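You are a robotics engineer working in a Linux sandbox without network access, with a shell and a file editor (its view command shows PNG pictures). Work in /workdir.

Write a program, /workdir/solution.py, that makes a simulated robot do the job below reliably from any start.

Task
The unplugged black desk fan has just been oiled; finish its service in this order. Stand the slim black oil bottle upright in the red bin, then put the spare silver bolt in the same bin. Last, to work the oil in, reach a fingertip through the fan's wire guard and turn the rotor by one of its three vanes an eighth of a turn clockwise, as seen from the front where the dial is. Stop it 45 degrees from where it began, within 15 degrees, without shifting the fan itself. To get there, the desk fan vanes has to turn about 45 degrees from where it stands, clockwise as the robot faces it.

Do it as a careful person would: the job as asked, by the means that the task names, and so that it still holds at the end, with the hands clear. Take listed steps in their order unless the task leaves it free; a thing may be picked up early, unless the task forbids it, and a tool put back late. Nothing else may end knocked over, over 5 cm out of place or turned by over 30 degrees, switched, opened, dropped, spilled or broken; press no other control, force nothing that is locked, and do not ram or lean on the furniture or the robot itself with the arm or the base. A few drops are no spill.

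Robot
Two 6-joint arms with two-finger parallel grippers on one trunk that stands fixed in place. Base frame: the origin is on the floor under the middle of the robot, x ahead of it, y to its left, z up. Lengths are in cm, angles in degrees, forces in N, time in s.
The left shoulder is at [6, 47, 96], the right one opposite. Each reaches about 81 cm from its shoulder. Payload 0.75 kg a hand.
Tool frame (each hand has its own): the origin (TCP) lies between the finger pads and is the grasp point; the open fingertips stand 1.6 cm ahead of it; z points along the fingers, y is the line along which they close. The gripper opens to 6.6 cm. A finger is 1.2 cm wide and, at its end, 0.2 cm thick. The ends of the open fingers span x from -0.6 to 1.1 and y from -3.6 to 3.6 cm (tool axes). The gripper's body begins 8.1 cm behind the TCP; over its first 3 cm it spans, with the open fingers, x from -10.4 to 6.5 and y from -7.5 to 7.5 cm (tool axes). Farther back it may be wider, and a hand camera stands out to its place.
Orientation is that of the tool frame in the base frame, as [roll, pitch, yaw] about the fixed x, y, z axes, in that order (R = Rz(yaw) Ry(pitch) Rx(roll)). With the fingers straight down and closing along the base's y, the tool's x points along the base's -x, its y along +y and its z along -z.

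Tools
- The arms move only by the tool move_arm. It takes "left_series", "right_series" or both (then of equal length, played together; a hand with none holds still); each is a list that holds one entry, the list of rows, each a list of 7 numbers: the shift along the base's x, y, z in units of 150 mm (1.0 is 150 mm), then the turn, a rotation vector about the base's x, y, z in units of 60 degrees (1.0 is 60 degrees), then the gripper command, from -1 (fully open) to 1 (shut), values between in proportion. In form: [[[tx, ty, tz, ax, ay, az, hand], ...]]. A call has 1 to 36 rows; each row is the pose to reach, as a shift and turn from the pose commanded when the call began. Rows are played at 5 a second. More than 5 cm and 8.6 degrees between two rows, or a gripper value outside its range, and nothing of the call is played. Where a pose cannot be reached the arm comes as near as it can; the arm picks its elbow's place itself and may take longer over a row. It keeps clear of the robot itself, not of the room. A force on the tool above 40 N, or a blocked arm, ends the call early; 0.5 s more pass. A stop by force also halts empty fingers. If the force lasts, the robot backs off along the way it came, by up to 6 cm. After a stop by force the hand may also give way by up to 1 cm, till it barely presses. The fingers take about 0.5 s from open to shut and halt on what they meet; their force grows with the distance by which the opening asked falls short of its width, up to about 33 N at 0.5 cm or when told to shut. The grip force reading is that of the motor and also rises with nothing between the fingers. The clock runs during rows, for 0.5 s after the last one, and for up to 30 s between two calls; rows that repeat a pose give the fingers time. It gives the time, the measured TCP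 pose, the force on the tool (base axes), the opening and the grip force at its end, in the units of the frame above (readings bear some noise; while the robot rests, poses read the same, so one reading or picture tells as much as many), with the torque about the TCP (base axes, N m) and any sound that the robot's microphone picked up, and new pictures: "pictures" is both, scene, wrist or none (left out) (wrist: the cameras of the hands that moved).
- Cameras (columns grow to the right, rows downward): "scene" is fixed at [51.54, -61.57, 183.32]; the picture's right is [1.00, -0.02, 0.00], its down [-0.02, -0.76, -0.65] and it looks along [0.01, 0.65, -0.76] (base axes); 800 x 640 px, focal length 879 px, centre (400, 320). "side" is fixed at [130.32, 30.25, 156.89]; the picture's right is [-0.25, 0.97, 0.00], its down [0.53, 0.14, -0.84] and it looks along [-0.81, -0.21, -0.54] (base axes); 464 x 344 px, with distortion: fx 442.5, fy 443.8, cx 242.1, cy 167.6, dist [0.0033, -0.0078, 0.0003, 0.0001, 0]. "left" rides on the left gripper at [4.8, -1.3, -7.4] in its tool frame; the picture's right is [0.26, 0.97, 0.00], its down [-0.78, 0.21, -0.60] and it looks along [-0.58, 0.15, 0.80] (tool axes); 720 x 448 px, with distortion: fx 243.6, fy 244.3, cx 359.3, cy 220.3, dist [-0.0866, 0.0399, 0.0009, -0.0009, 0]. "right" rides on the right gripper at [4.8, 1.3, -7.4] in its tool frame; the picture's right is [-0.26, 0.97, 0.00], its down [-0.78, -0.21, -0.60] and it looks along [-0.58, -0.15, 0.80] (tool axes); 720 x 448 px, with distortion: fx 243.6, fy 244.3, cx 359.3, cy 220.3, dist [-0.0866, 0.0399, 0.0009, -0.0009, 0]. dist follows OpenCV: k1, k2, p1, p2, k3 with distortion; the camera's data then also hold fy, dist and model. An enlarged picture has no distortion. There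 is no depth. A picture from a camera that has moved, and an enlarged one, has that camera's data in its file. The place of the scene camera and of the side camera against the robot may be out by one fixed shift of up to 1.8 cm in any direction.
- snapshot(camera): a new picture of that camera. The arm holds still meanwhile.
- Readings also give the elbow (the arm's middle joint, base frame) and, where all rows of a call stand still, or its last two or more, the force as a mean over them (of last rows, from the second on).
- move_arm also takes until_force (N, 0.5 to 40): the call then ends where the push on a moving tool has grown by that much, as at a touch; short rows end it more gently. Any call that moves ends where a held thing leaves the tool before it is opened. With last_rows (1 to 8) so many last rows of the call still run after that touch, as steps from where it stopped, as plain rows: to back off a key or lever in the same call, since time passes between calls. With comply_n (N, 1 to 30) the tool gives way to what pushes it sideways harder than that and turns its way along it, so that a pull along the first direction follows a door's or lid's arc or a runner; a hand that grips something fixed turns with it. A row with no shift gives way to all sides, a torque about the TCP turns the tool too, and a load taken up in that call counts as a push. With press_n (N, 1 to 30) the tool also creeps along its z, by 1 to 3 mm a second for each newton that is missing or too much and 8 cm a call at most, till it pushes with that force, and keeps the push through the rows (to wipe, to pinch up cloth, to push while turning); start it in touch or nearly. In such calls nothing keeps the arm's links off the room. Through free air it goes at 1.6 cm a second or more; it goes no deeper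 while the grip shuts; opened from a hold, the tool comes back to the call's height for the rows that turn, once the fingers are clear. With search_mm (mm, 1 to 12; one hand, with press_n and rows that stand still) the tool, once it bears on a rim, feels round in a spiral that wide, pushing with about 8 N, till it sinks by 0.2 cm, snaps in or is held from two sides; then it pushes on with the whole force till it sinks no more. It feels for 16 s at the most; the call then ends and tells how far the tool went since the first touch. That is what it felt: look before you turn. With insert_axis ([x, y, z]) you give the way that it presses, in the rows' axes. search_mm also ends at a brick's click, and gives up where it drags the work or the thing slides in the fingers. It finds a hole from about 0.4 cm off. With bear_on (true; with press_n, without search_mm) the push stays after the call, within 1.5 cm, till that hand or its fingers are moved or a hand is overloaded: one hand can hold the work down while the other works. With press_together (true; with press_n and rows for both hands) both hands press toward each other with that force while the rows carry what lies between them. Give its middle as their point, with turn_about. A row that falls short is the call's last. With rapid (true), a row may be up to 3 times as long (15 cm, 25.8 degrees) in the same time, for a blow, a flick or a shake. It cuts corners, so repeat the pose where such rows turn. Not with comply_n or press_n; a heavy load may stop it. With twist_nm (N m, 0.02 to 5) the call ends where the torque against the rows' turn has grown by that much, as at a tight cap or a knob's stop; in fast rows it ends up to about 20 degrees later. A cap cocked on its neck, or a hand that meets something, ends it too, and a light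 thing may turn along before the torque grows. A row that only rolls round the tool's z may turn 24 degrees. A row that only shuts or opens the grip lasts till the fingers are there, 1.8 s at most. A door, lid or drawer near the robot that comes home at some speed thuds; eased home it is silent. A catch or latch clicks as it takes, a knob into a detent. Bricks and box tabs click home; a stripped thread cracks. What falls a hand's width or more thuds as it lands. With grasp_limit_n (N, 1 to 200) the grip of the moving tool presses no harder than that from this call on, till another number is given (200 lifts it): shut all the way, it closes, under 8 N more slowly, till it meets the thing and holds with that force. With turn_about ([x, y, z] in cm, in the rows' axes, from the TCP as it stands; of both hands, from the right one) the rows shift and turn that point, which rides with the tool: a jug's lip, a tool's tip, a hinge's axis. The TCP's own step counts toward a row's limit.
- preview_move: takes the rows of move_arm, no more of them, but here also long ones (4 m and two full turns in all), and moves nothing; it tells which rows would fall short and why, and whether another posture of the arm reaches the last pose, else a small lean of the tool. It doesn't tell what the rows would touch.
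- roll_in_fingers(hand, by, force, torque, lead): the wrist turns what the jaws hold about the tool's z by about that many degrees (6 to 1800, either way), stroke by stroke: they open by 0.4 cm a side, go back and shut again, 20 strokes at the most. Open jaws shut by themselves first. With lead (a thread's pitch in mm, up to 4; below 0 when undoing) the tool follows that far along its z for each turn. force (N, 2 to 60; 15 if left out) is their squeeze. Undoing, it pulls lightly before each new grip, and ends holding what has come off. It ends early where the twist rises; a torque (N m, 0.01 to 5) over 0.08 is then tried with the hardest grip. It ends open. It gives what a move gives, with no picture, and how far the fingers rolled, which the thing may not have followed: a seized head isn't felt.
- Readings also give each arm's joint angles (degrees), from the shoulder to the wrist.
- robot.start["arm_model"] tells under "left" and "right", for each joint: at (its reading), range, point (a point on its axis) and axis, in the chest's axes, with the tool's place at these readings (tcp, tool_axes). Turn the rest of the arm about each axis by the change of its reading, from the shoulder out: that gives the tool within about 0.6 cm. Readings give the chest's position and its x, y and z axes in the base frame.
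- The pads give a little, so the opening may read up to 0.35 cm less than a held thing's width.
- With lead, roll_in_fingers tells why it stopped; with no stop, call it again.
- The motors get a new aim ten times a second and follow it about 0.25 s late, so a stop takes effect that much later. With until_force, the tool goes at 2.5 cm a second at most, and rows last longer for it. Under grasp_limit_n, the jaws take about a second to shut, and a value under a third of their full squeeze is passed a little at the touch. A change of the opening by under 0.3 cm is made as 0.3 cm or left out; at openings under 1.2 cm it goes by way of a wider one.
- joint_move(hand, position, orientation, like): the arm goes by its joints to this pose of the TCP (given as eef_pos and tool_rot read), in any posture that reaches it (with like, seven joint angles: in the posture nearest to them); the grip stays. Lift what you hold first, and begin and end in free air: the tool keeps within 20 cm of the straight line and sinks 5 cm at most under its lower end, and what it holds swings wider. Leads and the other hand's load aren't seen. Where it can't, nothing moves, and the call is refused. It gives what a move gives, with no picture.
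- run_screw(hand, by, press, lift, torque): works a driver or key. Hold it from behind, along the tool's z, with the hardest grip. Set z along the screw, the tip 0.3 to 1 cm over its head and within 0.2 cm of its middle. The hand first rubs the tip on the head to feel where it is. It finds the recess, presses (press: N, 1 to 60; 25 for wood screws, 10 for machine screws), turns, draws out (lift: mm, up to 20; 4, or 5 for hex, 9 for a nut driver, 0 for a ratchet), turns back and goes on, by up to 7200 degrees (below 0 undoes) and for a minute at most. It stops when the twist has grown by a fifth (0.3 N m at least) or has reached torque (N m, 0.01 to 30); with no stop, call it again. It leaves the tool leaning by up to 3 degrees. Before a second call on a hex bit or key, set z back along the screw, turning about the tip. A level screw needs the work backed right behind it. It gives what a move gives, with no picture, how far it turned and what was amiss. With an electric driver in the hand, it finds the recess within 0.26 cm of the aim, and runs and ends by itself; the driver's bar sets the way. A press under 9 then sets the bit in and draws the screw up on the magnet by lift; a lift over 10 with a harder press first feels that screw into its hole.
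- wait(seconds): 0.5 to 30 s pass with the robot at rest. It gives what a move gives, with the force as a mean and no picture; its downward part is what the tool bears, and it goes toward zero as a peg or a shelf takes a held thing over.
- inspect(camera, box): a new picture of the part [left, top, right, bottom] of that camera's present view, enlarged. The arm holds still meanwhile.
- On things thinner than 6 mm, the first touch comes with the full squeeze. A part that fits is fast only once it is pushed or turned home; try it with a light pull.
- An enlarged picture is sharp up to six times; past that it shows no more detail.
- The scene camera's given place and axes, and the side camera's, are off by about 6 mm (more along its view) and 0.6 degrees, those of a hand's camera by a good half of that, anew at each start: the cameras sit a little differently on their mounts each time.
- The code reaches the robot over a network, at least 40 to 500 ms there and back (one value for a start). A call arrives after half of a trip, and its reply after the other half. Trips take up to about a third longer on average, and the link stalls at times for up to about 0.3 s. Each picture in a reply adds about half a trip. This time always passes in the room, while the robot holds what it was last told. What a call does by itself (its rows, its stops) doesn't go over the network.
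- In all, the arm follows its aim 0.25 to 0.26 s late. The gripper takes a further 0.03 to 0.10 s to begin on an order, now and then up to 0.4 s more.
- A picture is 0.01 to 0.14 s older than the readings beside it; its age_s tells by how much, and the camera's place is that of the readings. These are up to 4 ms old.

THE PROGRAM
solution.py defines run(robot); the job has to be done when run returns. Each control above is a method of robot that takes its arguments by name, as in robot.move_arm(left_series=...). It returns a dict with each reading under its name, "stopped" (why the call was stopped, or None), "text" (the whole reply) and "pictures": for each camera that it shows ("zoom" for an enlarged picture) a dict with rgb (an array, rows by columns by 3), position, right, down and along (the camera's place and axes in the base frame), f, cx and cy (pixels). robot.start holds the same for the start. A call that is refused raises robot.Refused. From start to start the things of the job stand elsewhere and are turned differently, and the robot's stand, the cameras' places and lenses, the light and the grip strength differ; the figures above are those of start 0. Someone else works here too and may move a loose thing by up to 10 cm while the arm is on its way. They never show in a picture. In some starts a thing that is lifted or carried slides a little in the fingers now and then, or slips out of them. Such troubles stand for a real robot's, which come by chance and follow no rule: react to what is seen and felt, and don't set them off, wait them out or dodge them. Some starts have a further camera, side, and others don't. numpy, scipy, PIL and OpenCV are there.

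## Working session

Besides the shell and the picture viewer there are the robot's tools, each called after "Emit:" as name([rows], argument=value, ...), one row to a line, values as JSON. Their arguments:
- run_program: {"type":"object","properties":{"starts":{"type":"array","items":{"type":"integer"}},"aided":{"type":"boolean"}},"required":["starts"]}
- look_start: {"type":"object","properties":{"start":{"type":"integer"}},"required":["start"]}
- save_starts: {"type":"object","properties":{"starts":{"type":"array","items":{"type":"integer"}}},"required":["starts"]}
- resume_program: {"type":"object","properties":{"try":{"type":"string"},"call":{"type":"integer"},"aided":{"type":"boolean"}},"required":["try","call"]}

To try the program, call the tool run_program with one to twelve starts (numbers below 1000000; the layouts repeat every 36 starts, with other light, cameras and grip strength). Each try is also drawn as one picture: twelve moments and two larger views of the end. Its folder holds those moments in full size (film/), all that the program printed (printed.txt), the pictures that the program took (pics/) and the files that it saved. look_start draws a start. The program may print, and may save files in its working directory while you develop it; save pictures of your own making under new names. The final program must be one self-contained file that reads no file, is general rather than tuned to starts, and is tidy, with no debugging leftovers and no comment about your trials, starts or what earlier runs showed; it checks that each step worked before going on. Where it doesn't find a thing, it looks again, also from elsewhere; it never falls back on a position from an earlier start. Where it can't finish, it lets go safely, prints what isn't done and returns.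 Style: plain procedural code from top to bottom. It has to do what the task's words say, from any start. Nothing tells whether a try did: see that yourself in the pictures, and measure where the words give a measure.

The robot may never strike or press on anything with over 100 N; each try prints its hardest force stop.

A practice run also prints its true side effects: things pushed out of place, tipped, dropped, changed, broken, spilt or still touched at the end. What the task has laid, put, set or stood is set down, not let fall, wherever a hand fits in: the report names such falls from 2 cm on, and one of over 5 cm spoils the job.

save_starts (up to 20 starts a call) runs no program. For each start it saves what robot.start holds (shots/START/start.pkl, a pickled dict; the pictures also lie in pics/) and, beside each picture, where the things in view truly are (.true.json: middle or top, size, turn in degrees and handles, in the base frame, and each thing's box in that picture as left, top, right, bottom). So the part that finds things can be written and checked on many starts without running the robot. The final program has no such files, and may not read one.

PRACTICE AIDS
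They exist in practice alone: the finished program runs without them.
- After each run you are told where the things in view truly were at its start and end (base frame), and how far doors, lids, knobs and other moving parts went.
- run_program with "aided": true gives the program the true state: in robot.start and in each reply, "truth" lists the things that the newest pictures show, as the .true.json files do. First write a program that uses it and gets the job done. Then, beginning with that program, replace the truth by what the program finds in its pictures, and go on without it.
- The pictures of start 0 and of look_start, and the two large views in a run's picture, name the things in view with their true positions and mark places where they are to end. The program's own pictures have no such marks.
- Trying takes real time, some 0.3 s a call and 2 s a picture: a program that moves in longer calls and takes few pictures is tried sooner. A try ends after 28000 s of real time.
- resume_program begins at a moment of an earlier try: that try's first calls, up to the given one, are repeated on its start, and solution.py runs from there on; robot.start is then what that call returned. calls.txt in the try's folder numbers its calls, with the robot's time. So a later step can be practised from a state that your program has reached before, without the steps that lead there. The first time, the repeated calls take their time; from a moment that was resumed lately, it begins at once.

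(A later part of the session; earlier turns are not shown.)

View /tmp/a.png

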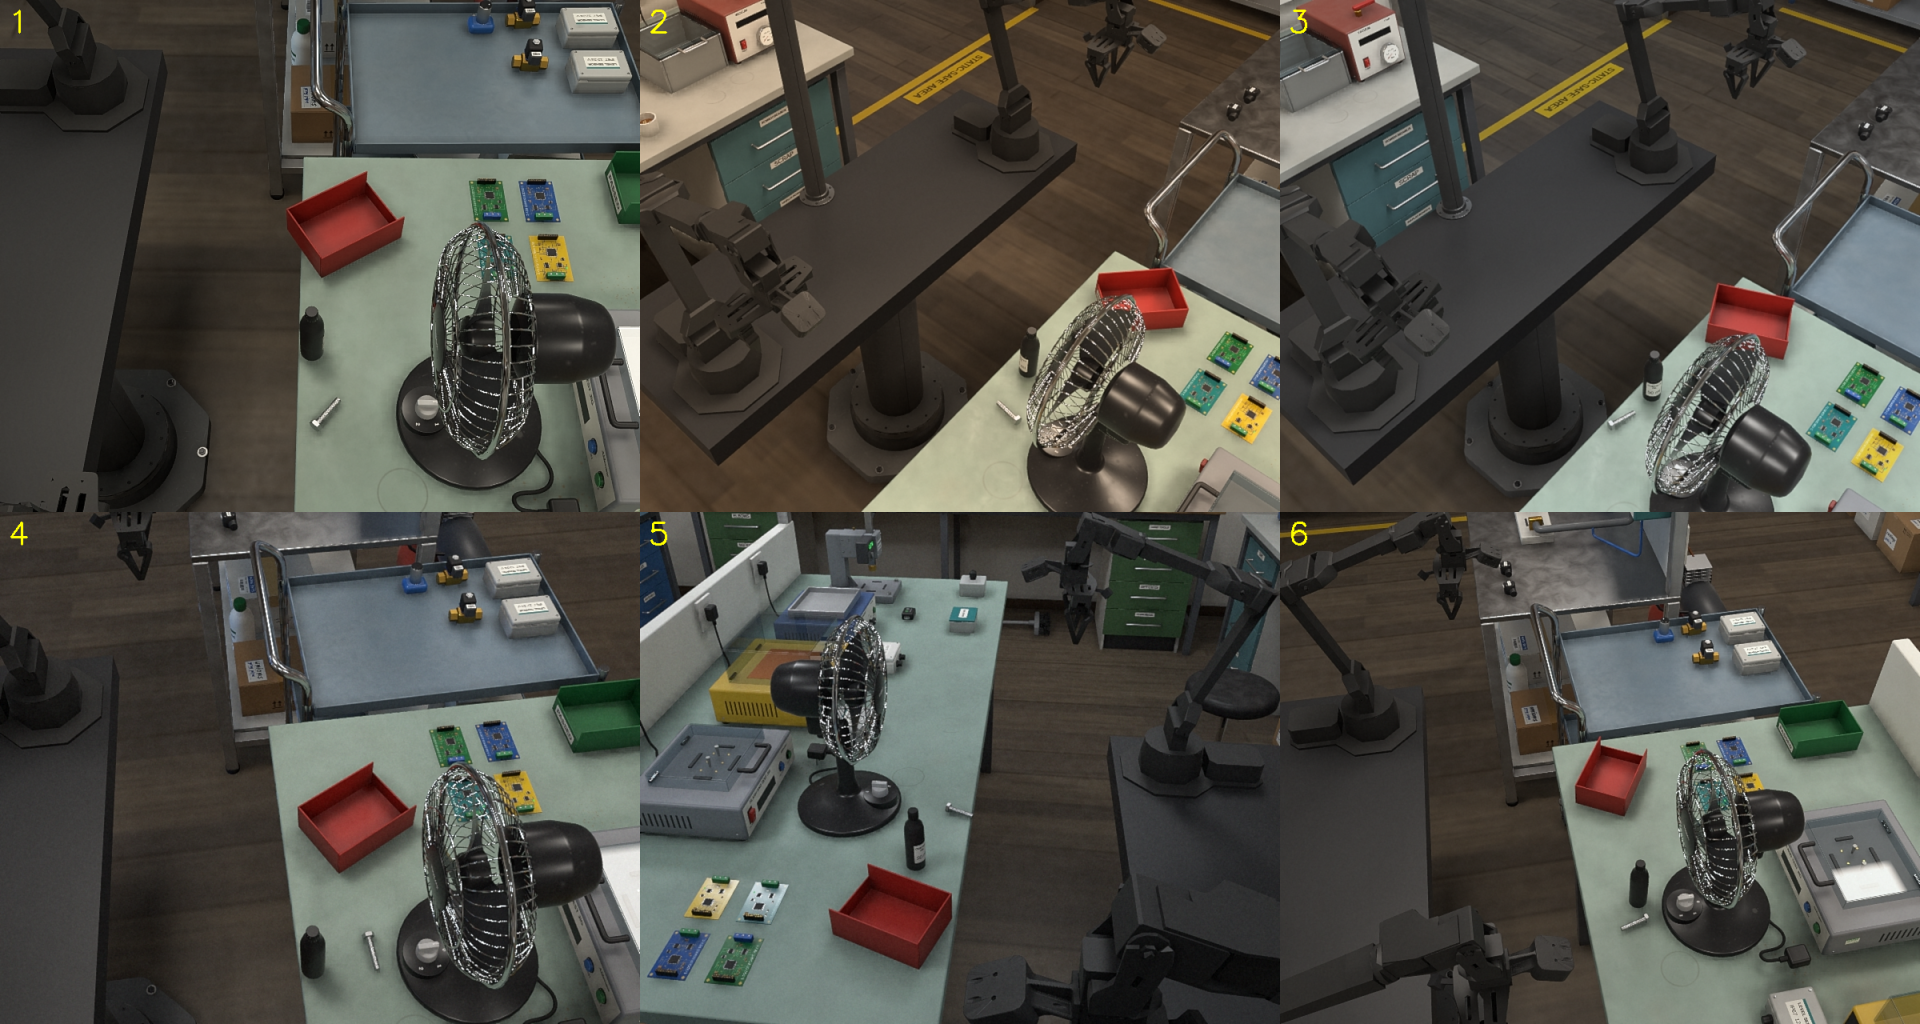

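View /tmp/b.png

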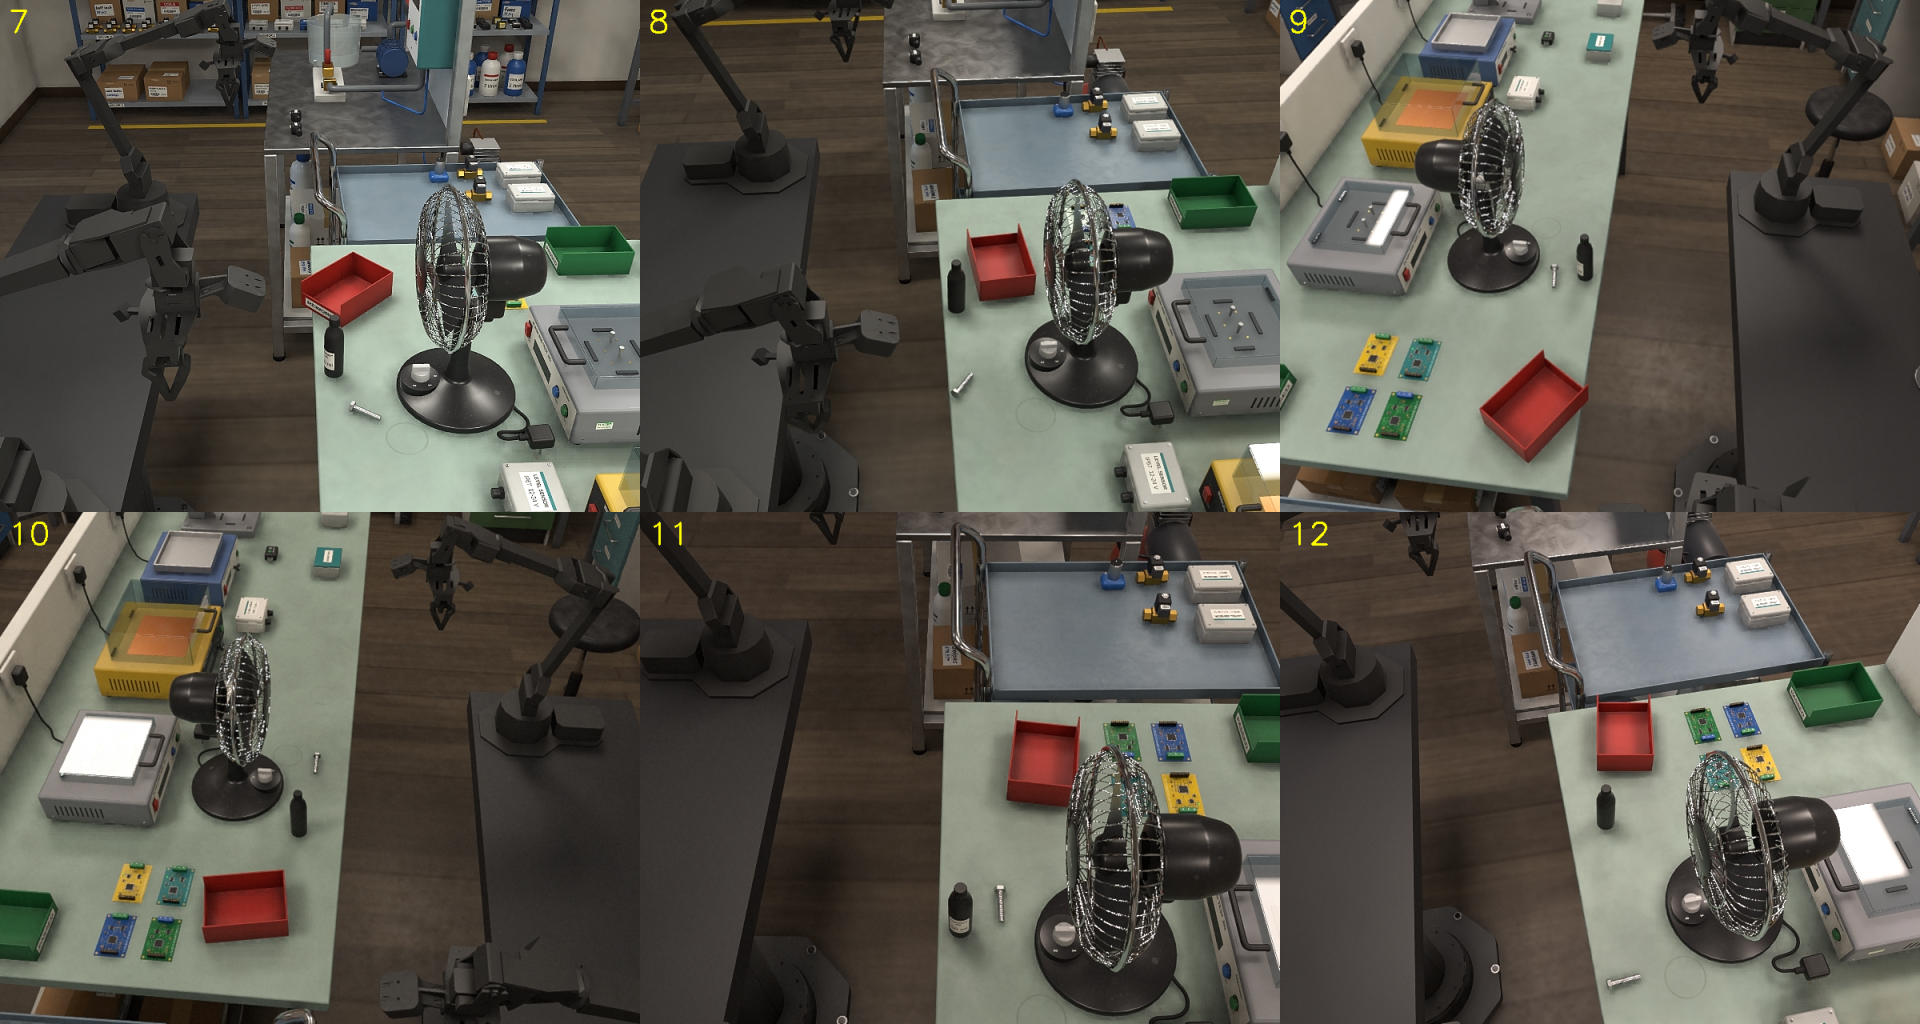

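View /tmp/c.png

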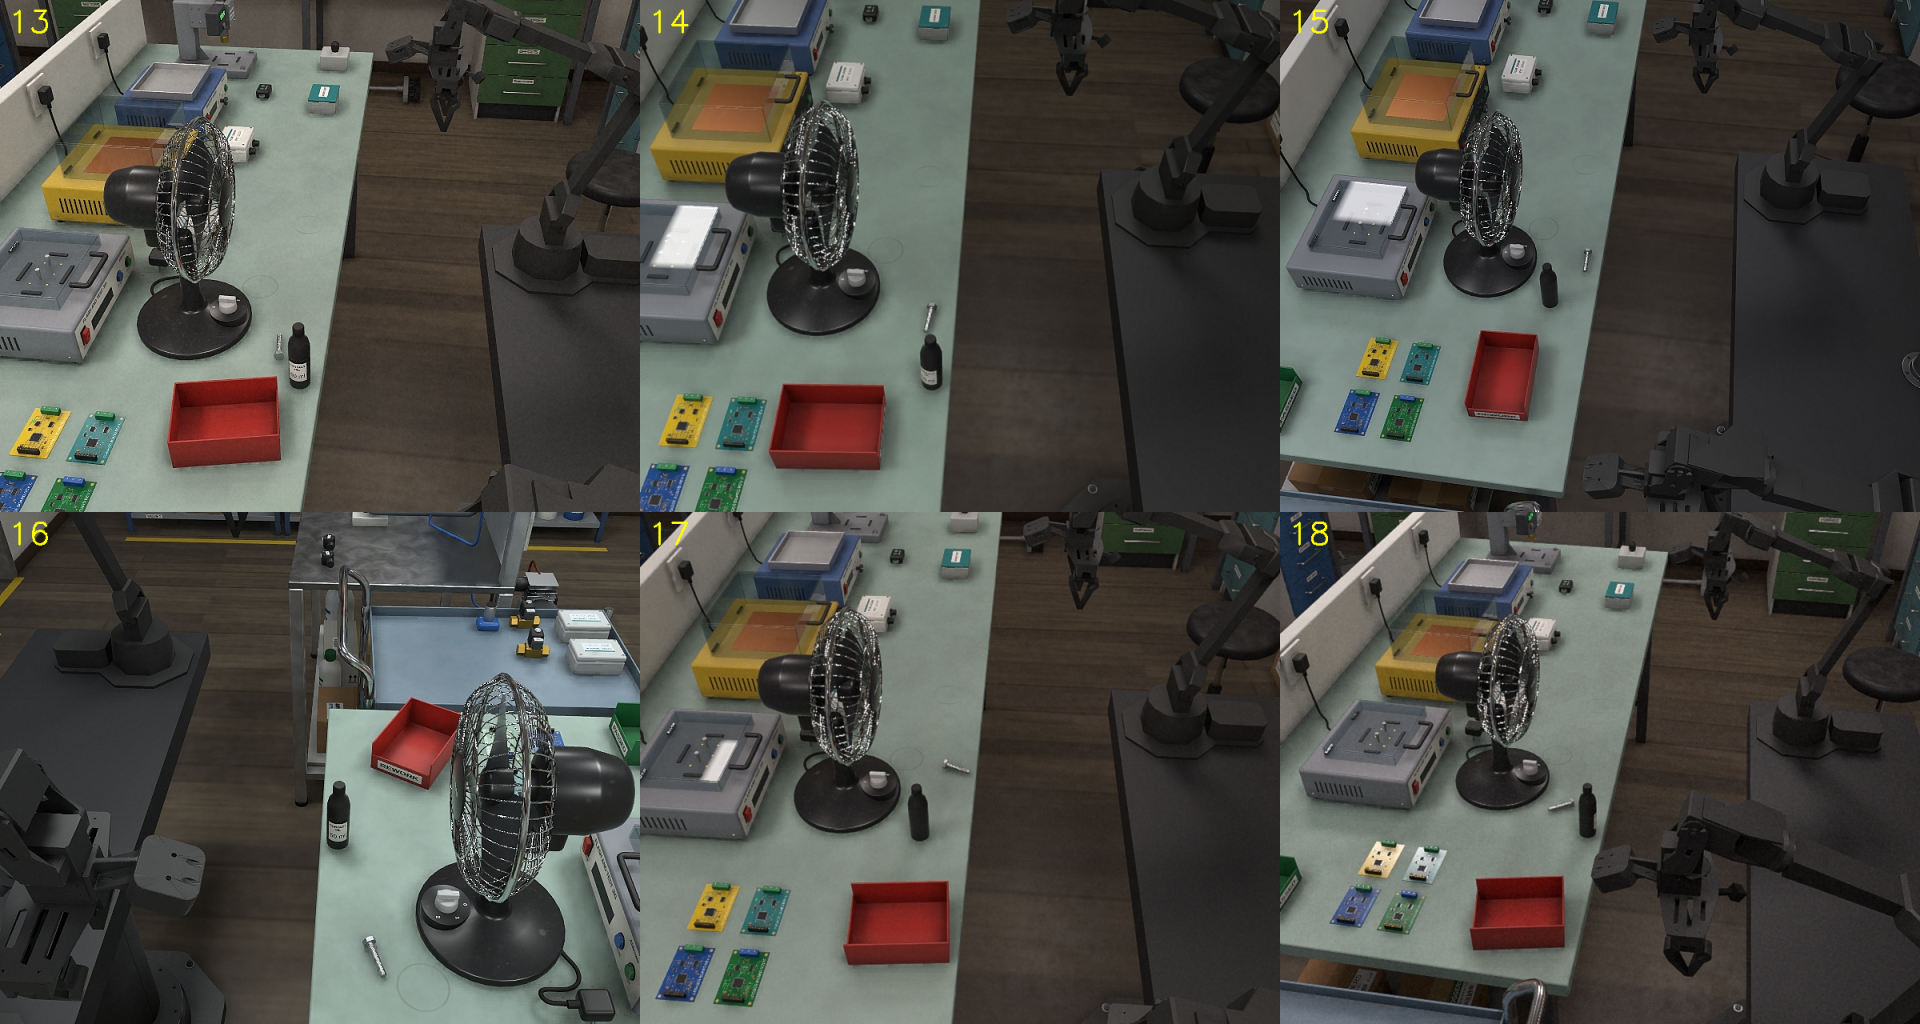

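```bash
cd /workdir; mkdir -p dev; cat > dev/lib0.py <<'E'
import numpy as np, cv2, pickle, time
from scipy.spatial.transform import Rotation as Rot
def rpy(a): return Rot.from_euler('xyz',a,degrees=True).as_matrix()
def rv(v): return Rot.from_rotvec(v,degrees=True).as_matrix()
def torv(R): return Rot.from_matrix(R).as_rotvec(degrees=True)
def unit(v): v=np.asarray(v,float); return v/np.linalg.norm(v)
def frame(z,xhint):
    z=unit(z); x=np.asarray(xhint,float); x=unit(x-z*(x@z)); return np.column_stack([x,np.cross(z,x),z])
S={}
def init(robot):
    S['robot']=robot; S['last']=robot.start
    for h in('left','right'):
        S[h]=dict(p=np.array(robot.start[h+'_eef_pos'],float),R=rpy(robot.start[h+'_tool_rot']),g=1-2*min(6.6,robot.start[h+'_width'])/6.6)
def show(r,h):
    print('t',r['time_s'],h,r[h+'_eef_pos'],r[h+'_tool_rot'],'F',r[h+'_wrist_force'],'T',r[h+'_ft_torque'],'w',r[h+'_width'],r[h+'_grasp_force'],'q',r[h+'_joint angles'],'cmd',np.round(S[h]['p'],2),'stop',r['stopped'])
def move(h,p=None,R=None,g=None,step=3.0,astep=7.0,hold=0,**kw):
    s=S[h]; p=s['p'] if p is None else np.array(p,float); R=s['R'] if R is None else R; g=s['g'] if g is None else g
    d=p-s['p']; w=torv(R@s['R'].T)
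    n=int(max(1,np.ceil(np.linalg.norm(d)/step),np.ceil(np.linalg.norm(w)/astep)))
    rows=[[*(d*k/n/15),*(w*k/n/60),g] for k in range(1,n+1)]
    rows+= [rows[-1]]*hold
    rows=[[float(v) for v in r] for r in rows]
    r=S['robot'].move_arm(**{h+'_series':[rows]},**kw)
    s.update(p=p,R=R,g=g); S['last']=r; show(r,h)
    return r
E
cat > dev/e1.py <<'E'
def run(robot):
    init(robot)
    log=[]
    print(robot.start.get('truth'))
    r=move('right',[40,-20,115],frame([1,0,0],[0,0,-1]),pictures='both'); print(r['text']); log.append(r)
    r=move('right',[52,-20,105],frame([1,0,-0.5],[0,0,-1]),pictures='wrist'); log.append(r)
    r=robot.inspect(camera='right',box=[260,100,460,300]); print(r['text']); log.append(r)
    r=move('right',[45,-20,115],frame([1,0,0],[0,0,-1]))
    r=move('right',[45,-20,115],frame([1,0,0],[0,1,0]),pictures='wrist'); log.append(r)
    r=move('right',[52,-20,112],frame([1,0,0.5],[0,0.1,1]),pictures='both'); log.append(r)
    r=robot.inspect(camera='right',box=[260,100,460,300]); log.append(r)
    pickle.dump(log,open('log.pkl','wb'))
E
cat dev/lib0.py dev/e1.py > solution.py
```

```text
(no output)
```

Emit:
run_program(starts=[1], aided=true)

```text
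start 1: the program ran to its end; ended at 13 s after 7 calls; force stops 0; side effects: none; picture: runs/002_start1/film.png
truly, at the start (base frame, cm): sealed contact oil bottle middle [50.1, -9.5, 91.5], turned 113.0 degrees; rework bin top [55.3, 12.7, 85.3], turned 121.0 degrees; bolt middle [52.4, -19.7, 85.9], turned 49.0 degrees; rework bin middle [55.3, 12.7, 88.0], turned 121.0 degrees; desk fan vanes middle [69.3, -20.0, 111.5], turned to -0.0 degrees (shut 0.0, open 180.0)
truly, at the end (base frame, cm): sealed contact oil bottle middle [50.1, -9.5, 91.5], turned 113.0 degrees; rework bin top [55.3, 12.7, 85.3], turned 121.0 degrees; bolt middle [52.4, -19.7, 85.9], turned 49.0 degrees; rework bin middle [55.3, 12.7, 88.0], turned 121.0 degrees; desk fan vanes middle [69.3, -20.0, 111.5], turned to -0.0 degrees (shut 0.0, open 180.0); desk fan speed dial middle [66.5, -20.0, 89.7], turned to 0.0 degrees (shut 0.0, open 120.0); desk fan middle [73.5, -20.0, 104.9], turned -90.0 degrees
truly, parts that move: desk fan vanes turns from 0 (shut) to 180 (open) degrees: -0 at the start, -0 to -0 on the way, -0 at the end; desk fan speed dial turns from 0 (shut) to 120 (open) degrees: 0 at the start, 0 to 0 on the way, 0 at the end; programming jig flash key slides from 0 (shut) to 3 (open) mm: -0 at the start, -0 to -0 on the way, -0 at the end; programming jig test key slides from 0 (shut) to 3 (open) mm: -0 at the start, -0 to -0 on the way, -0 at the end; programming jig power switch turns from -7 (shut) to 7 (open) degrees: -7 at the start, -7 to -7 on the way, -7 at the end
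[{'name': 'sealed contact oil bottle', 'centre': [50.1, -9.5, 91.5], 'size': [3.5, 3.5, 13.0], 'yaw': 113.0, 'tilt': 0, 'foot_top_z': [85.0, 98.0]}, {'name': 'rework bin', 'top': [55.3, 12.7, 85.3], 'size': [10.4, 15.0], 'yaw': 121.0}, {'name': 'bolt', 'centre': [52.4, -19.7, 85.9], 'size': [5.8, 2.0, 1.7], 'yaw': 49.0, 'tilt': 0, 'foot_top_z': [85.0, 86.7]}, {'name': 'rework bin', 'centre': [55.3, 12.7, 88.0], 'size': [11.5, 16.0, 6.0], 'yaw': 121.0, 'tilt': 0, 'foot_top_z': [85.0, 91.0]}, {'name': 'desk fan vanes', 'centre': [69.3, -20.0, 111.5], 'moves': 'turns', 'axis': [1.0, 0.0, 0.0], 'pivot': [72.0, -20.0, 111.5], 'now': -0.0, 'shut_open': [0.0, 180.0]}]
t 3.4 right [39.93, -20.11, 114.7] [-119.6, 89.8, -119.5] F [-2.9, -8.5, 1.4] T [0.02, 0.3, 0.34] w 6.6 0.1 q [62.6, -6.2, 0.0, 119.2, -101.4, 64.8, 115.3] cmd [ 40. -20. 115.] stop None
time_s: 3.4
left_eef_pos: [30.02, 47.06, 115.79]
left_tool_rot: [-179.9, -0.3, -180.0]
left_wrist_force: [-0.9, -0.7, -0.9]
left_ft_torque: [-0.03, -0.21, 0.0]
left_width: 6.6
left_grasp_force: 0.1
left_joint angles: [-0.2, -19.3, 0.0, 90.9, 0.1, 108.8, -0.2]
left_elbow: [1.7, 47.01, 126.3]
right_eef_pos: [39.93, -20.11, 114.7]
right_tool_rot: [-119.6, 89.8, -119.5]
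right_wrist_force: [-2.9, -8.5, 1.4]
right_ft_torque: [0.02, 0.3, 0.34]
right_width: 6.6
right_grasp_force: 0.1
right_joint angles: [62.6, -6.2, 0.0, 119.2, -101.4, 64.8, 115.3]
right_elbow: [7.19, -44.6, 126.5]
right joints allow a turn about the tool's z of: [60.0, -290.0]
chest position: [0.02, -0.01, 96.0]
chest axes: [[1.0, 0.0, 0.0], [0.0, 1.0, 0.0], [0.0, 0.0, 1.0]]
t 5.7 right [51.65, -20.07, 104.71] [-178.6, 63.8, -178.8] F [-11.2, -10.0, -1.7] T [-0.26, -0.08, -0.35] w 6.6 0.1 q [44.3, 9.5, 0.0, 102.1, -74.4, 40.9, 92.6] cmd [ 52. -20. 105.] stop None
2.19 times; it has an f, cx and cy of its own
t 7.9 right [45.61, -19.44, 113.47] [-125.0, 88.0, -125.0] F [11.6, 12.5, -0.4] T [0.05, 0.29, 0.31] w 6.6 0.1 q [54.5, 0.8, 0.0, 112.9, -104.7, 57.4, 115.9] cmd [ 45. -20. 115.] stop None
t 10.7 right [45.19, -19.58, 113.49] [92.1, 31.0, 90.3] F [1.4, 3.0, -6.2] T [0.07, 0.09, -0.09] w 6.6 0.0 q [55.2, 0.4, 0.0, 112.9, -103.0, 58.3, 175.4] cmd [ 45. -20. 115.] stop None
t 11.8 right [45.19, -19.59, 113.52] [92.0, 30.9, 90.3] F [1.8, 1.6, -6.9] T [0.03, 0.03, -0.05] w 6.6 0.1 q [55.2, 0.4, 0.0, 112.9, -103.0, 58.3, 175.5] cmd [ 52. -20. 112.] stop None
```

```bash
cd /workdir; ls runs/002_start1 runs/002_start1/pics; cat runs/002_start1/calls.txt | cut -c1-200
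```

```text
runs/002_start1:
calls.txt
film
film.png
log.pkl
pics
printed.txt
solution.py

runs/002_start1/pics:
000_left.json
000_left.png
000_right.json
000_right.png
000_scene.json
000_scene.png
000_side.json
000_side.png
001_right.json
001_right.png
001_scene.json
001_scene.png
002_right.json
002_right.png
003_zoom.json
003_zoom.png
005_right.json
005_right.png
007_right.json
007_right.png
007_scene.json
007_scene.png
008_zoom.json
008_zoom.png
1 3.4 s move_arm
2 5.7 s move_arm
3 6.0 s inspect
4 7.9 s move_arm
5 10.7 s move_arm
6 11.8 s move_arm
7 12.3 s inspect
```

View /workdir/runs/002_start1/pics/002_right.png

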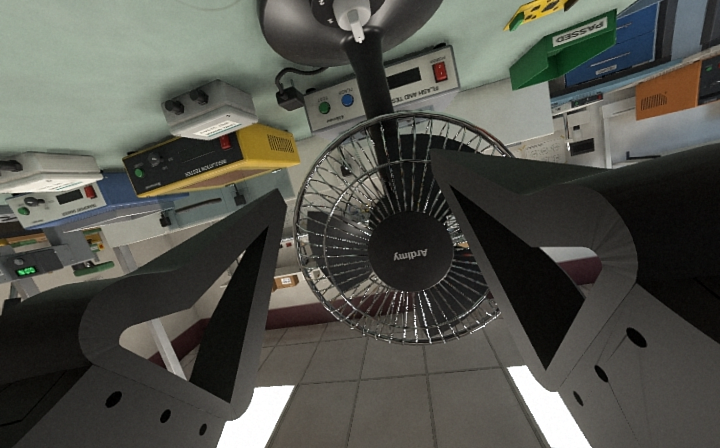

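View /workdir/runs/002_start1/pics/005_right.png

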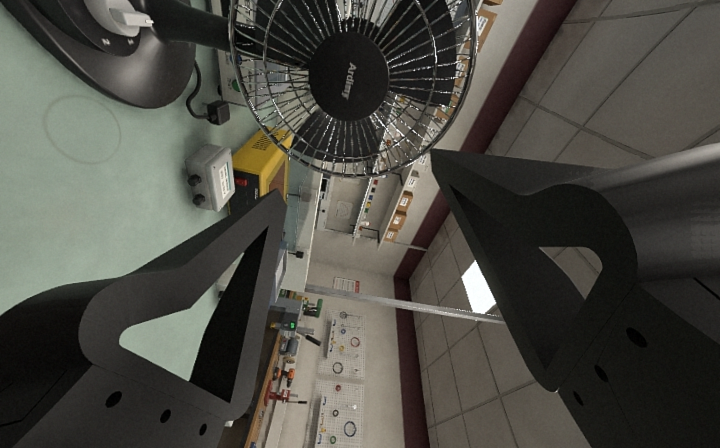

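View /workdir/runs/002_start1/pics/003_zoom.png

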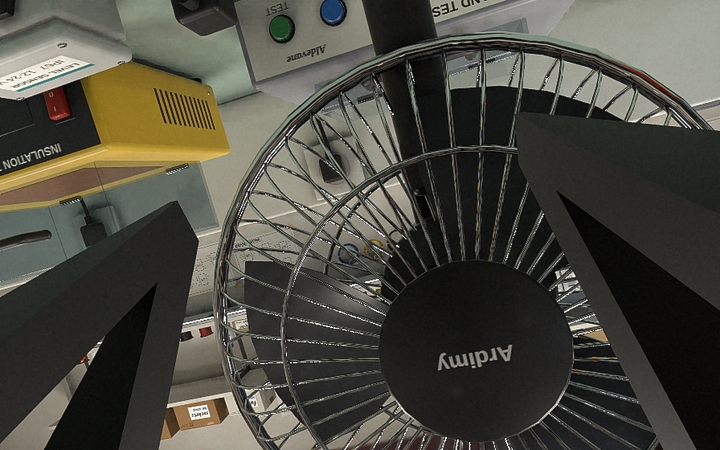

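View /workdir/runs/002_start1/film.png

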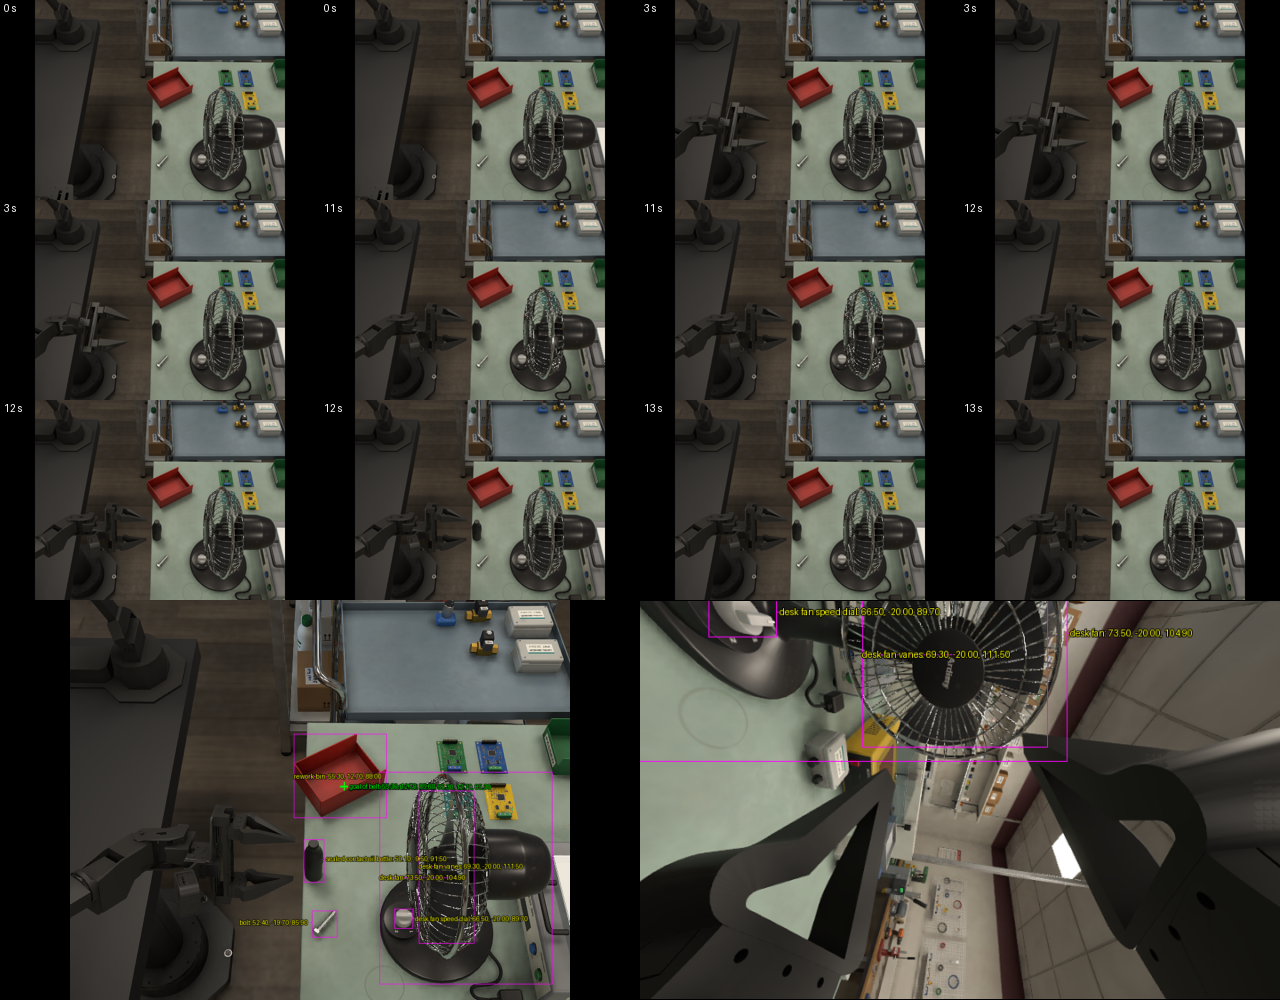

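```bash
cd /workdir; python3 -c "
import pickle
L=pickle.load(open('runs/002_start1/log.pkl','rb'))
for r in L:
    print(list(r.keys()))
    print(r.get('truth'))
    for c,p in r['pictures'].items(): print(c,{a:(b if a!='rgb' else b.shape) for a,b in p.items()})
" | cut -c1-900 | head -14; cat shots/1/pics/000_right.true.json; python3 - <<'E'
import pickle
for i in range(20):
    s=pickle.load(open(f'/workdir/shots/{i}/start.pkl','rb'))
    P=s['pictures']
    print(i,[(c,P[c]['f'],P[c]['cx'],P[c]['cy'],P[c]['rgb'].shape[:2],list(P[c].get('dist',[]))[:2]) for c in ('right','side') if c in P], P['right']['position'])
E
```

```text
['stopped', 'text', 'time_s', 'left_eef_pos', 'left_tool_rot', 'left_wrist_force', 'left_ft_torque', 'left_width', 'left_grasp_force', 'left_joint angles', 'left_elbow', 'right_eef_pos', 'right_tool_rot', 'right_wrist_force', 'right_ft_torque', 'right_width', 'right_grasp_force', 'right_joint angles', 'right_elbow', "right joints allow a turn about the tool's z of", 'chest position', 'chest axes', 'truth', 'pictures']
[{'name': 'sealed contact oil bottle', 'centre': [50.1, -9.5, 91.5], 'size': [3.5, 3.5, 13.0], 'yaw': 113.0, 'tilt': 0, 'foot_top_z': [85.0, 98.0]}, {'name': 'rework bin', 'top': [55.3, 12.7, 85.3], 'size': [10.4, 15.0], 'yaw': 121.0}, {'name': 'bolt', 'centre': [52.4, -19.7, 85.9], 'size': [5.8, 2.0, 1.7], 'yaw': 49.0, 'tilt': 0, 'foot_top_z': [85.0, 86.7]}, {'name': 'rework bin', 'centre': [55.3, 12.7, 88.0], 'size': [11.5, 16.0, 6.0], 'yaw': 121.0, 'tilt': 0, 'foot_top_z': [85.0, 91.0]}, {'name': 'desk fan vanes', 'centre': [69.3, -20.0, 111.5], 'moves': 'turns', 'axis': [1.0, 0.0, 0.0], 'pivot': [72.0, -20.0, 111.5], 'now': -0.0, 'shut_open': [0.0, 180.0]}, {'name': 'desk fan speed dial', 'centre': [66.5, -20.0, 89.7], 'handles':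 [[66.5, -20.0, 89.6]], 'moves': 'turns', 'axis': [0.0, 0.0, -1.0], 'pivot': [66.5, -20.0, 88.6], 'now': 0.0, 'shut_open': [0.0, 120.0]}, {'name': 'desk fan'
scene {'position': array([ 51.77, -55.86, 184.98]), 'right': array([0.9999, 0.0167, 0.    ]), 'down': array([ 0.0139, -0.8337, -0.5521]), 'along': array([-0.0092,  0.552 , -0.8338]), 'f': 879.2, 'cx': 400.0, 'cy': 320.0, 'age_s': 0.104, 'rgb': (640, 800, 3)}
right {'position': array([ 32.55, -18.85, 109.78]), 'right': array([-4.000e-04,  9.671e-01,  2.541e-01]), 'down': array([-0.5931, -0.2048,  0.7786]), 'along': array([ 0.8052, -0.1504,  0.5738]), 'f': 243.6, 'cx': 359.3, 'cy': 220.3, 'fy': 244.3, 'dist': array([-0.0866,  0.0399,  0.0009, -0.0009,  0.    ]), 'model': 'radial', 'age_s': 0.105, 'rgb': (448, 720, 3)}
['stopped', 'text', 'time_s', 'left_eef_pos', 'left_tool_rot', 'left_wrist_force', 'left_ft_torque', 'left_width', 'left_grasp_force', 'left_joint angles', 'left_elbow', 'right_eef_pos', 'right_tool_rot', 'right_wrist_force', 'right_ft_torque', 'right_width', 'right_grasp_force', 'right_joint angles', 'right_elbow', "right joints allow a turn about the tool's z of", 'chest position', 'chest axes', 'truth', 'pictures']
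[{'name': 'sealed contact oil bottle', 'centre': [50.1, -9.5, 91.5], 'size': [3.5, 3.5, 13.0], 'yaw': 113.0, 'tilt': 0, 'foot_top_z': [85.0, 98.0]}, {'name': 'rework bin', 'top': [55.3, 12.7, 85.3], 'size': [10.4, 15.0], 'yaw': 121.0}, {'name': 'bolt', 'centre': [52.4, -19.7, 85.9], 'size': [5.8, 2.0, 1.7], 'yaw': 49.0, 'tilt': 0, 'foot_top_z': [85.0, 86.7]}, {'name': 'rework bin', 'centre': [55.3, 12.7, 88.0], 'size': [11.5, 16.0, 6.0], 'yaw': 121.0, 'tilt': 0, 'foot_top_z': [85.0, 91.0]}, {'name': 'desk fan vanes', 'centre': [69.3, -20.0, 111.5], 'moves': 'turns', 'axis': [1.0, 0.0, 0.0], 'pivot': [72.0, -20.0, 111.5], 'now': -0.0, 'shut_open': [0.0, 180.0]}, {'name': 'desk fan speed dial', 'centre': [66.5, -20.0, 89.7], 'handles': [[66.5, -20.0, 89.6]], 'moves': 'turns', 'axis': [0.0, 0.0, -1.0], 'pivot': [66.5, -20.0, 88.6], 'now': 0.0, 'shut_open': [0.0, 120.0]}, {'name': 'desk fan'
right {'position': array([ 42.91, -18.81, 103.48]), 'right': array([0.1143, 0.9688, 0.2201]), 'down': array([-0.1903, -0.1961,  0.962 ]), 'along': array([ 0.9751, -0.1518,  0.1619]), 'f': 243.6, 'cx': 359.3, 'cy': 220.3, 'fy': 244.3, 'dist': array([-0.0866,  0.0399,  0.0009, -0.0009,  0.    ]), 'model': 'radial', 'age_s': 0.113, 'rgb': (448, 720, 3)}
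['stopped', 'text', '2.19 times; it has an f, cx and cy of its own', 'truth', 'pictures']
[{'name': 'sealed contact oil bottle', 'centre': [50.1, -9.5, 91.5], 'size': [3.5, 3.5, 13.0], 'yaw': 113.0, 'tilt': 0, 'foot_top_z': [85.0, 98.0]}, {'name': 'rework bin', 'top': [55.3, 12.7, 85.3], 'size': [10.4, 15.0], 'yaw': 121.0}, {'name': 'bolt', 'centre': [52.4, -19.7, 85.9], 'size': [5.8, 2.0, 1.7], 'yaw': 49.0, 'tilt': 0, 'foot_top_z': [85.0, 86.7]}, {'name': 'rework bin', 'centre': [55.3, 12.7, 88.0], 'size': [11.5, 16.0, 6.0], 'yaw': 121.0, 'tilt': 0, 'foot_top_z': [85.0, 91.0]}, {'name': 'desk fan vanes', 'centre': [69.3, -20.0, 111.5], 'moves': 'turns', 'axis': [1.0, 0.0, 0.0], 'pivot': [72.0, -20.0, 111.5], 'now': -0.0, 'shut_open': [0.0, 180.0]}, {'name': 'desk fan speed dial', 'centre': [66.5, -20.0, 89.7], 'handles': [[66.5, -20.0, 89.6]], 'moves': 'turns', 'axis': [0.0, 0.0, -1.0], 'pivot': [66.5, -20.0, 88.6], 'now': 0.0, 'shut_open': [0.0, 120.0]}, {'name': 'desk fan'
zoom {'position': array([ 42.94, -18.77, 103.45]), 'right': array([0.1152, 0.9681, 0.2226]), 'down': array([-0.1885, -0.1987,  0.9618]), 'along': array([ 0.9753, -0.1527,  0.1596]), 'f': 534.3, 'cx': 357.8, 'cy': 271.9, 'age_s': 0.117, 'rgb': (450, 720, 3)}
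['stopped', 'text', 'time_s', 'left_eef_pos', 'left_tool_rot', 'left_wrist_force', 'left_ft_torque', 'left_width', 'left_grasp_force', 'left_joint angles', 'left_elbow', 'right_eef_pos', 'right_tool_rot', 'right_wrist_force', 'right_ft_torque', 'right_width', 'right_grasp_force', 'right_joint angles', 'right_elbow', 'right hand out of reach, approached as far as the arm can', "right joints allow a turn about the tool's z of", 'chest position', 'chest axes', 'truth', 'pictures']
[{'name': 'sealed contact oil bottle', 'centre': [50.1, -9.5, 91.5], 'size': [3.5, 3.5, 13.0], 'yaw': 113.0, 'tilt': 0, 'foot_top_z': [85.0, 98.0]}, {'name': 'rework bin', 'top': [55.3, 12.7, 85.3], 'size': [10.4, 15.0], 'yaw': 121.0}, {'name': 'bolt', 'centre': [52.4, -19.7, 85.9], 'size': [5.8, 2.0, 1.7], 'yaw': 49.0, 'tilt': 0, 'foot_top_z': [85.0, 86.7]}, {'name': 'rework bin', 'centre': [55.3, 12.7, 88.0], 'size': [11.5, 16.0, 6.0], 'yaw': 121.0, 'tilt': 0, 'foot_top_z': [85.0, 91.0]}, {'name': 'desk fan vanes', 'centre': [69.3, -20.0, 111.5], 'moves': 'turns', 'axis': [1.0, 0.0, 0.0], 'pivot': [72.0, -20.0, 111.5], 'now': -0.0, 'shut_open': [0.0, 180.0]}, {'name': 'desk fan speed dial', 'centre': [66.5, -20.0, 89.7], 'handles': [[66.5, -20.0, 89.6]], 'moves': 'turns', 'axis': [0.0, 0.0, -1.0], 'pivot': [66.5, -20.0, 88.6], 'now': 0.0, 'shut_open': [0.0, 120.0]}, {'name': 'desk fan'
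right {'position': array([ 37.86, -14.66, 112.2 ]), 'right': array([0.0374, 0.2766, 0.9602]), 'down': array([-0.5992, -0.7629,  0.2431]), 'along': array([ 0.7998, -0.5845,  0.1373]), 'f': 243.6, 'cx': 359.3, 'cy': 220.3, 'fy': 244.3, 'dist': array([-0.0866,  0.0399,  0.0009, -0.0009,  0.    ]), 'model': 'radial', 'age_s': 0.112, 'rgb': (448, 720, 3)}
['stopped', 'text', 'time_s', 'left_eef_pos', 'left_tool_rot', 'left_wrist_force', 'left_ft_torque', 'left_width', 'left_grasp_force', 'left_joint angles', 'left_elbow', 'right_eef_pos', 'right_tool_rot', 'right_wrist_force', 'right_ft_torque', 'right_width', 'right_grasp_force', 'right_joint angles', 'right_elbow', 'right hand out of reach, approached as far as the arm can', "right joints allow a turn about the tool's z of", 'chest position', 'chest axes', 'truth', 'pictures']
{"time_s": 0.0, "things": [{"name": "sealed contact oil bottle", "centre": [50.1, -9.5, 91.5], "size": [3.5, 3.5, 13.0], "yaw": 113.0, "tilt": 0, "foot_top_z": [85.0, 98.0], "box": [588, 143, 655, 169]}, {"name": "rework bin", "top": [55.3, 12.7, 85.3], "size": [10.4, 15.0], "yaw": 121.0}, {"name": "bolt", "centre": [52.4, -19.7, 85.9], "size": [5.8, 2.0, 1.7], "yaw": 49.0, "tilt": 0, "foot_top_z": [85.0, 86.7]}, {"name": "rework bin", "centre": [55.3, 12.7, 88.0], "size": [11.5, 16.0, 6.0], "yaw": 121.0, "tilt": 0, "foot_top_z": [85.0, 91.0], "box": [696, 57, 865, 149]}, {"name": "desk fan vanes", "centre": [69.3, -20.0, 111.5], "moves": "turns", "axis": [1.0, 0.0, 0.0], "pivot": [72.0, -20.0, 111.5], "now": -0.0, "shut_open": [0.0, 180.0], "box": [546, 390, 600, 463]}]}0 [('right', 243.6, 359.3, 220.3, (448, 720), [np.float64(-0.0866), np.float64(0.0399)]), ('side', 442.5, 242.1, 167.6, (344, 464), [np.float64(0.0033), np.float64(-0.0078)])] [ 25.24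 -45.74 123.13]
1 [('right', 243.6, 359.3, 220.3, (448, 720), [np.float64(-0.0866), np.float64(0.0399)]), ('side', 479.0, 242.1, 167.6, (344, 464), [np.float64(0.0033), np.float64(-0.0078)])] [ 25.25 -45.78 123.15]
2 [('right', 243.6, 359.3, 220.3, (448, 720), [np.float64(-0.0866), np.float64(0.0399)]), ('side', 376.7, 242.1, 167.6, (344, 464), [np.float64(0.0033), np.float64(-0.0078)])] [ 25.31 -45.71 123.11]
3 [('right', 243.6, 359.3, 220.3, (448, 720), [np.float64(-0.0866), np.float64(0.0399)]), ('side', 393.7, 242.1, 167.6, (344, 464), [np.float64(0.0033), np.float64(-0.0078)])] [ 25.23 -45.68 123.13]
4 [('right', 243.6, 359.3, 220.3, (448, 720), [np.float64(-0.0866), np.float64(0.0399)]), ('side', 371.7, 242.1, 167.6, (344, 464), [np.float64(0.0033), np.float64(-0.0078)])] [ 25.25 -45.69 123.14]
5 [('right', 243.6, 359.3, 220.3, (448, 720), [np.float64(-0.0866), np.float64(0.0399)]), ('side', 479.0, 242.1, 167.6, (344, 464), [np.float64(0.0033), np.float64(-0.0078)])] [ 25.17 -45.68 123.16]
6 [('right', 243.6, 359.3, 220.3, (448, 720), [np.float64(-0.0866), np.float64(0.0399)]), ('side', 479.0, 242.1, 167.6, (344, 464), [np.float64(0.0033), np.float64(-0.0078)])] [ 25.25 -45.66 123.13]
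7 [('right', 243.6, 359.3, 220.3, (448, 720), [np.float64(-0.0866), np.float64(0.0399)]), ('side', 434.9, 242.1, 167.6, (344, 464), [np.float64(0.0033), np.float64(-0.0078)])] [ 25.26 -45.69 123.15]
8 [('right', 243.6, 359.3, 220.3, (448, 720), [np.float64(-0.0866), np.float64(0.0399)]), ('side', 366.6, 242.1, 167.6, (344, 464), [np.float64(0.0033), np.float64(-0.0078)])] [ 25.24 -45.64 123.14]
9 [('right', 243.6, 359.3, 220.3, (448, 720), [np.float64(-0.0866), np.float64(0.0399)]), ('side', 479.0, 242.1, 167.6, (344, 464), [np.float64(0.0033), np.float64(-0.0078)])] [ 25.23 -45.73 123.15]
10 [('right', 243.6, 359.3, 220.3, (448, 720), [np.float64(-0.0866), np.float64(0.0399)]), ('side', 430.7, 242.1, 167.6, (344, 464), [np.float64(0.0033), np.float64(-0.0078)])] [ 25.28 -45.75 123.1 ]
11 [('right', 243.6, 359.3, 220.3, (448, 720), [np.float64(-0.0866), np.float64(0.0399)]), ('side', 401.6, 242.1, 167.6, (344, 464), [np.float64(0.0033), np.float64(-0.0078)])] [ 25.23 -45.7  123.14]
12 [('right', 243.6, 359.3, 220.3, (448, 720), [np.float64(-0.0866), np.float64(0.0399)]), ('side', 479.0, 242.1, 167.6, (344, 464), [np.float64(0.0033), np.float64(-0.0078)])] [ 25.21 -45.69 123.13]
13 [('right', 243.6, 359.3, 220.3, (448, 720), [np.float64(-0.0866), np.float64(0.0399)]), ('side', 479.0, 242.1, 167.6, (344, 464), [np.float64(0.0033), np.float64(-0.0078)])] [ 25.25 -45.7  123.16]
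14 [('right', 243.6, 359.3, 220.3, (448, 720), [np.float64(-0.0866), np.float64(0.0399)]), ('side', 479.0, 242.1, 167.6, (344, 464), [np.float64(0.0033), np.float64(-0.0078)])] [ 25.29 -45.69 123.16]
15 [('right', 243.6, 359.3, 220.3, (448, 720), [np.float64(-0.0866), np.float64(0.0399)]), ('side', 382.5, 242.1, 167.6, (344, 464), [np.float64(0.0033), np.float64(-0.0078)])] [ 25.19 -45.68 123.16]
16 [('right', 243.6, 359.3, 220.3, (448, 720), [np.float64(-0.0866), np.float64(0.0399)]), ('side', 386.2, 242.1, 167.6, (344, 464), [np.float64(0.0033), np.float64(-0.0078)])] [ 25.2  -45.71 123.15]
17 [('right', 243.6, 359.3, 220.3, (448, 720), [np.float64(-0.0866), np.float64(0.0399)]), ('side', 479.0, 242.1, 167.6, (344, 464), [np.float64(0.0033), np.float64(-0.0078)])] [ 25.23 -45.71 123.12]
18 [('right', 243.6, 359.3, 220.3, (448, 720), [np.float64(-0.0866), np.float64(0.0399)]), ('side', 399.3, 242.1, 167.6, (344, 464), [np.float64(0.0033), np.float64(-0.0078)])] [ 25.22 -45.68 123.16]
19 [('right', 243.6, 359.3, 220.3, (448, 720), [np.float64(-0.0866), np.float64(0.0399)]), ('side', 411.5, 242.1, 167.6, (344, 464), [np.float64(0.0033), np.float64(-0.0078)])] [ 25.24 -45.71 123.17]
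```

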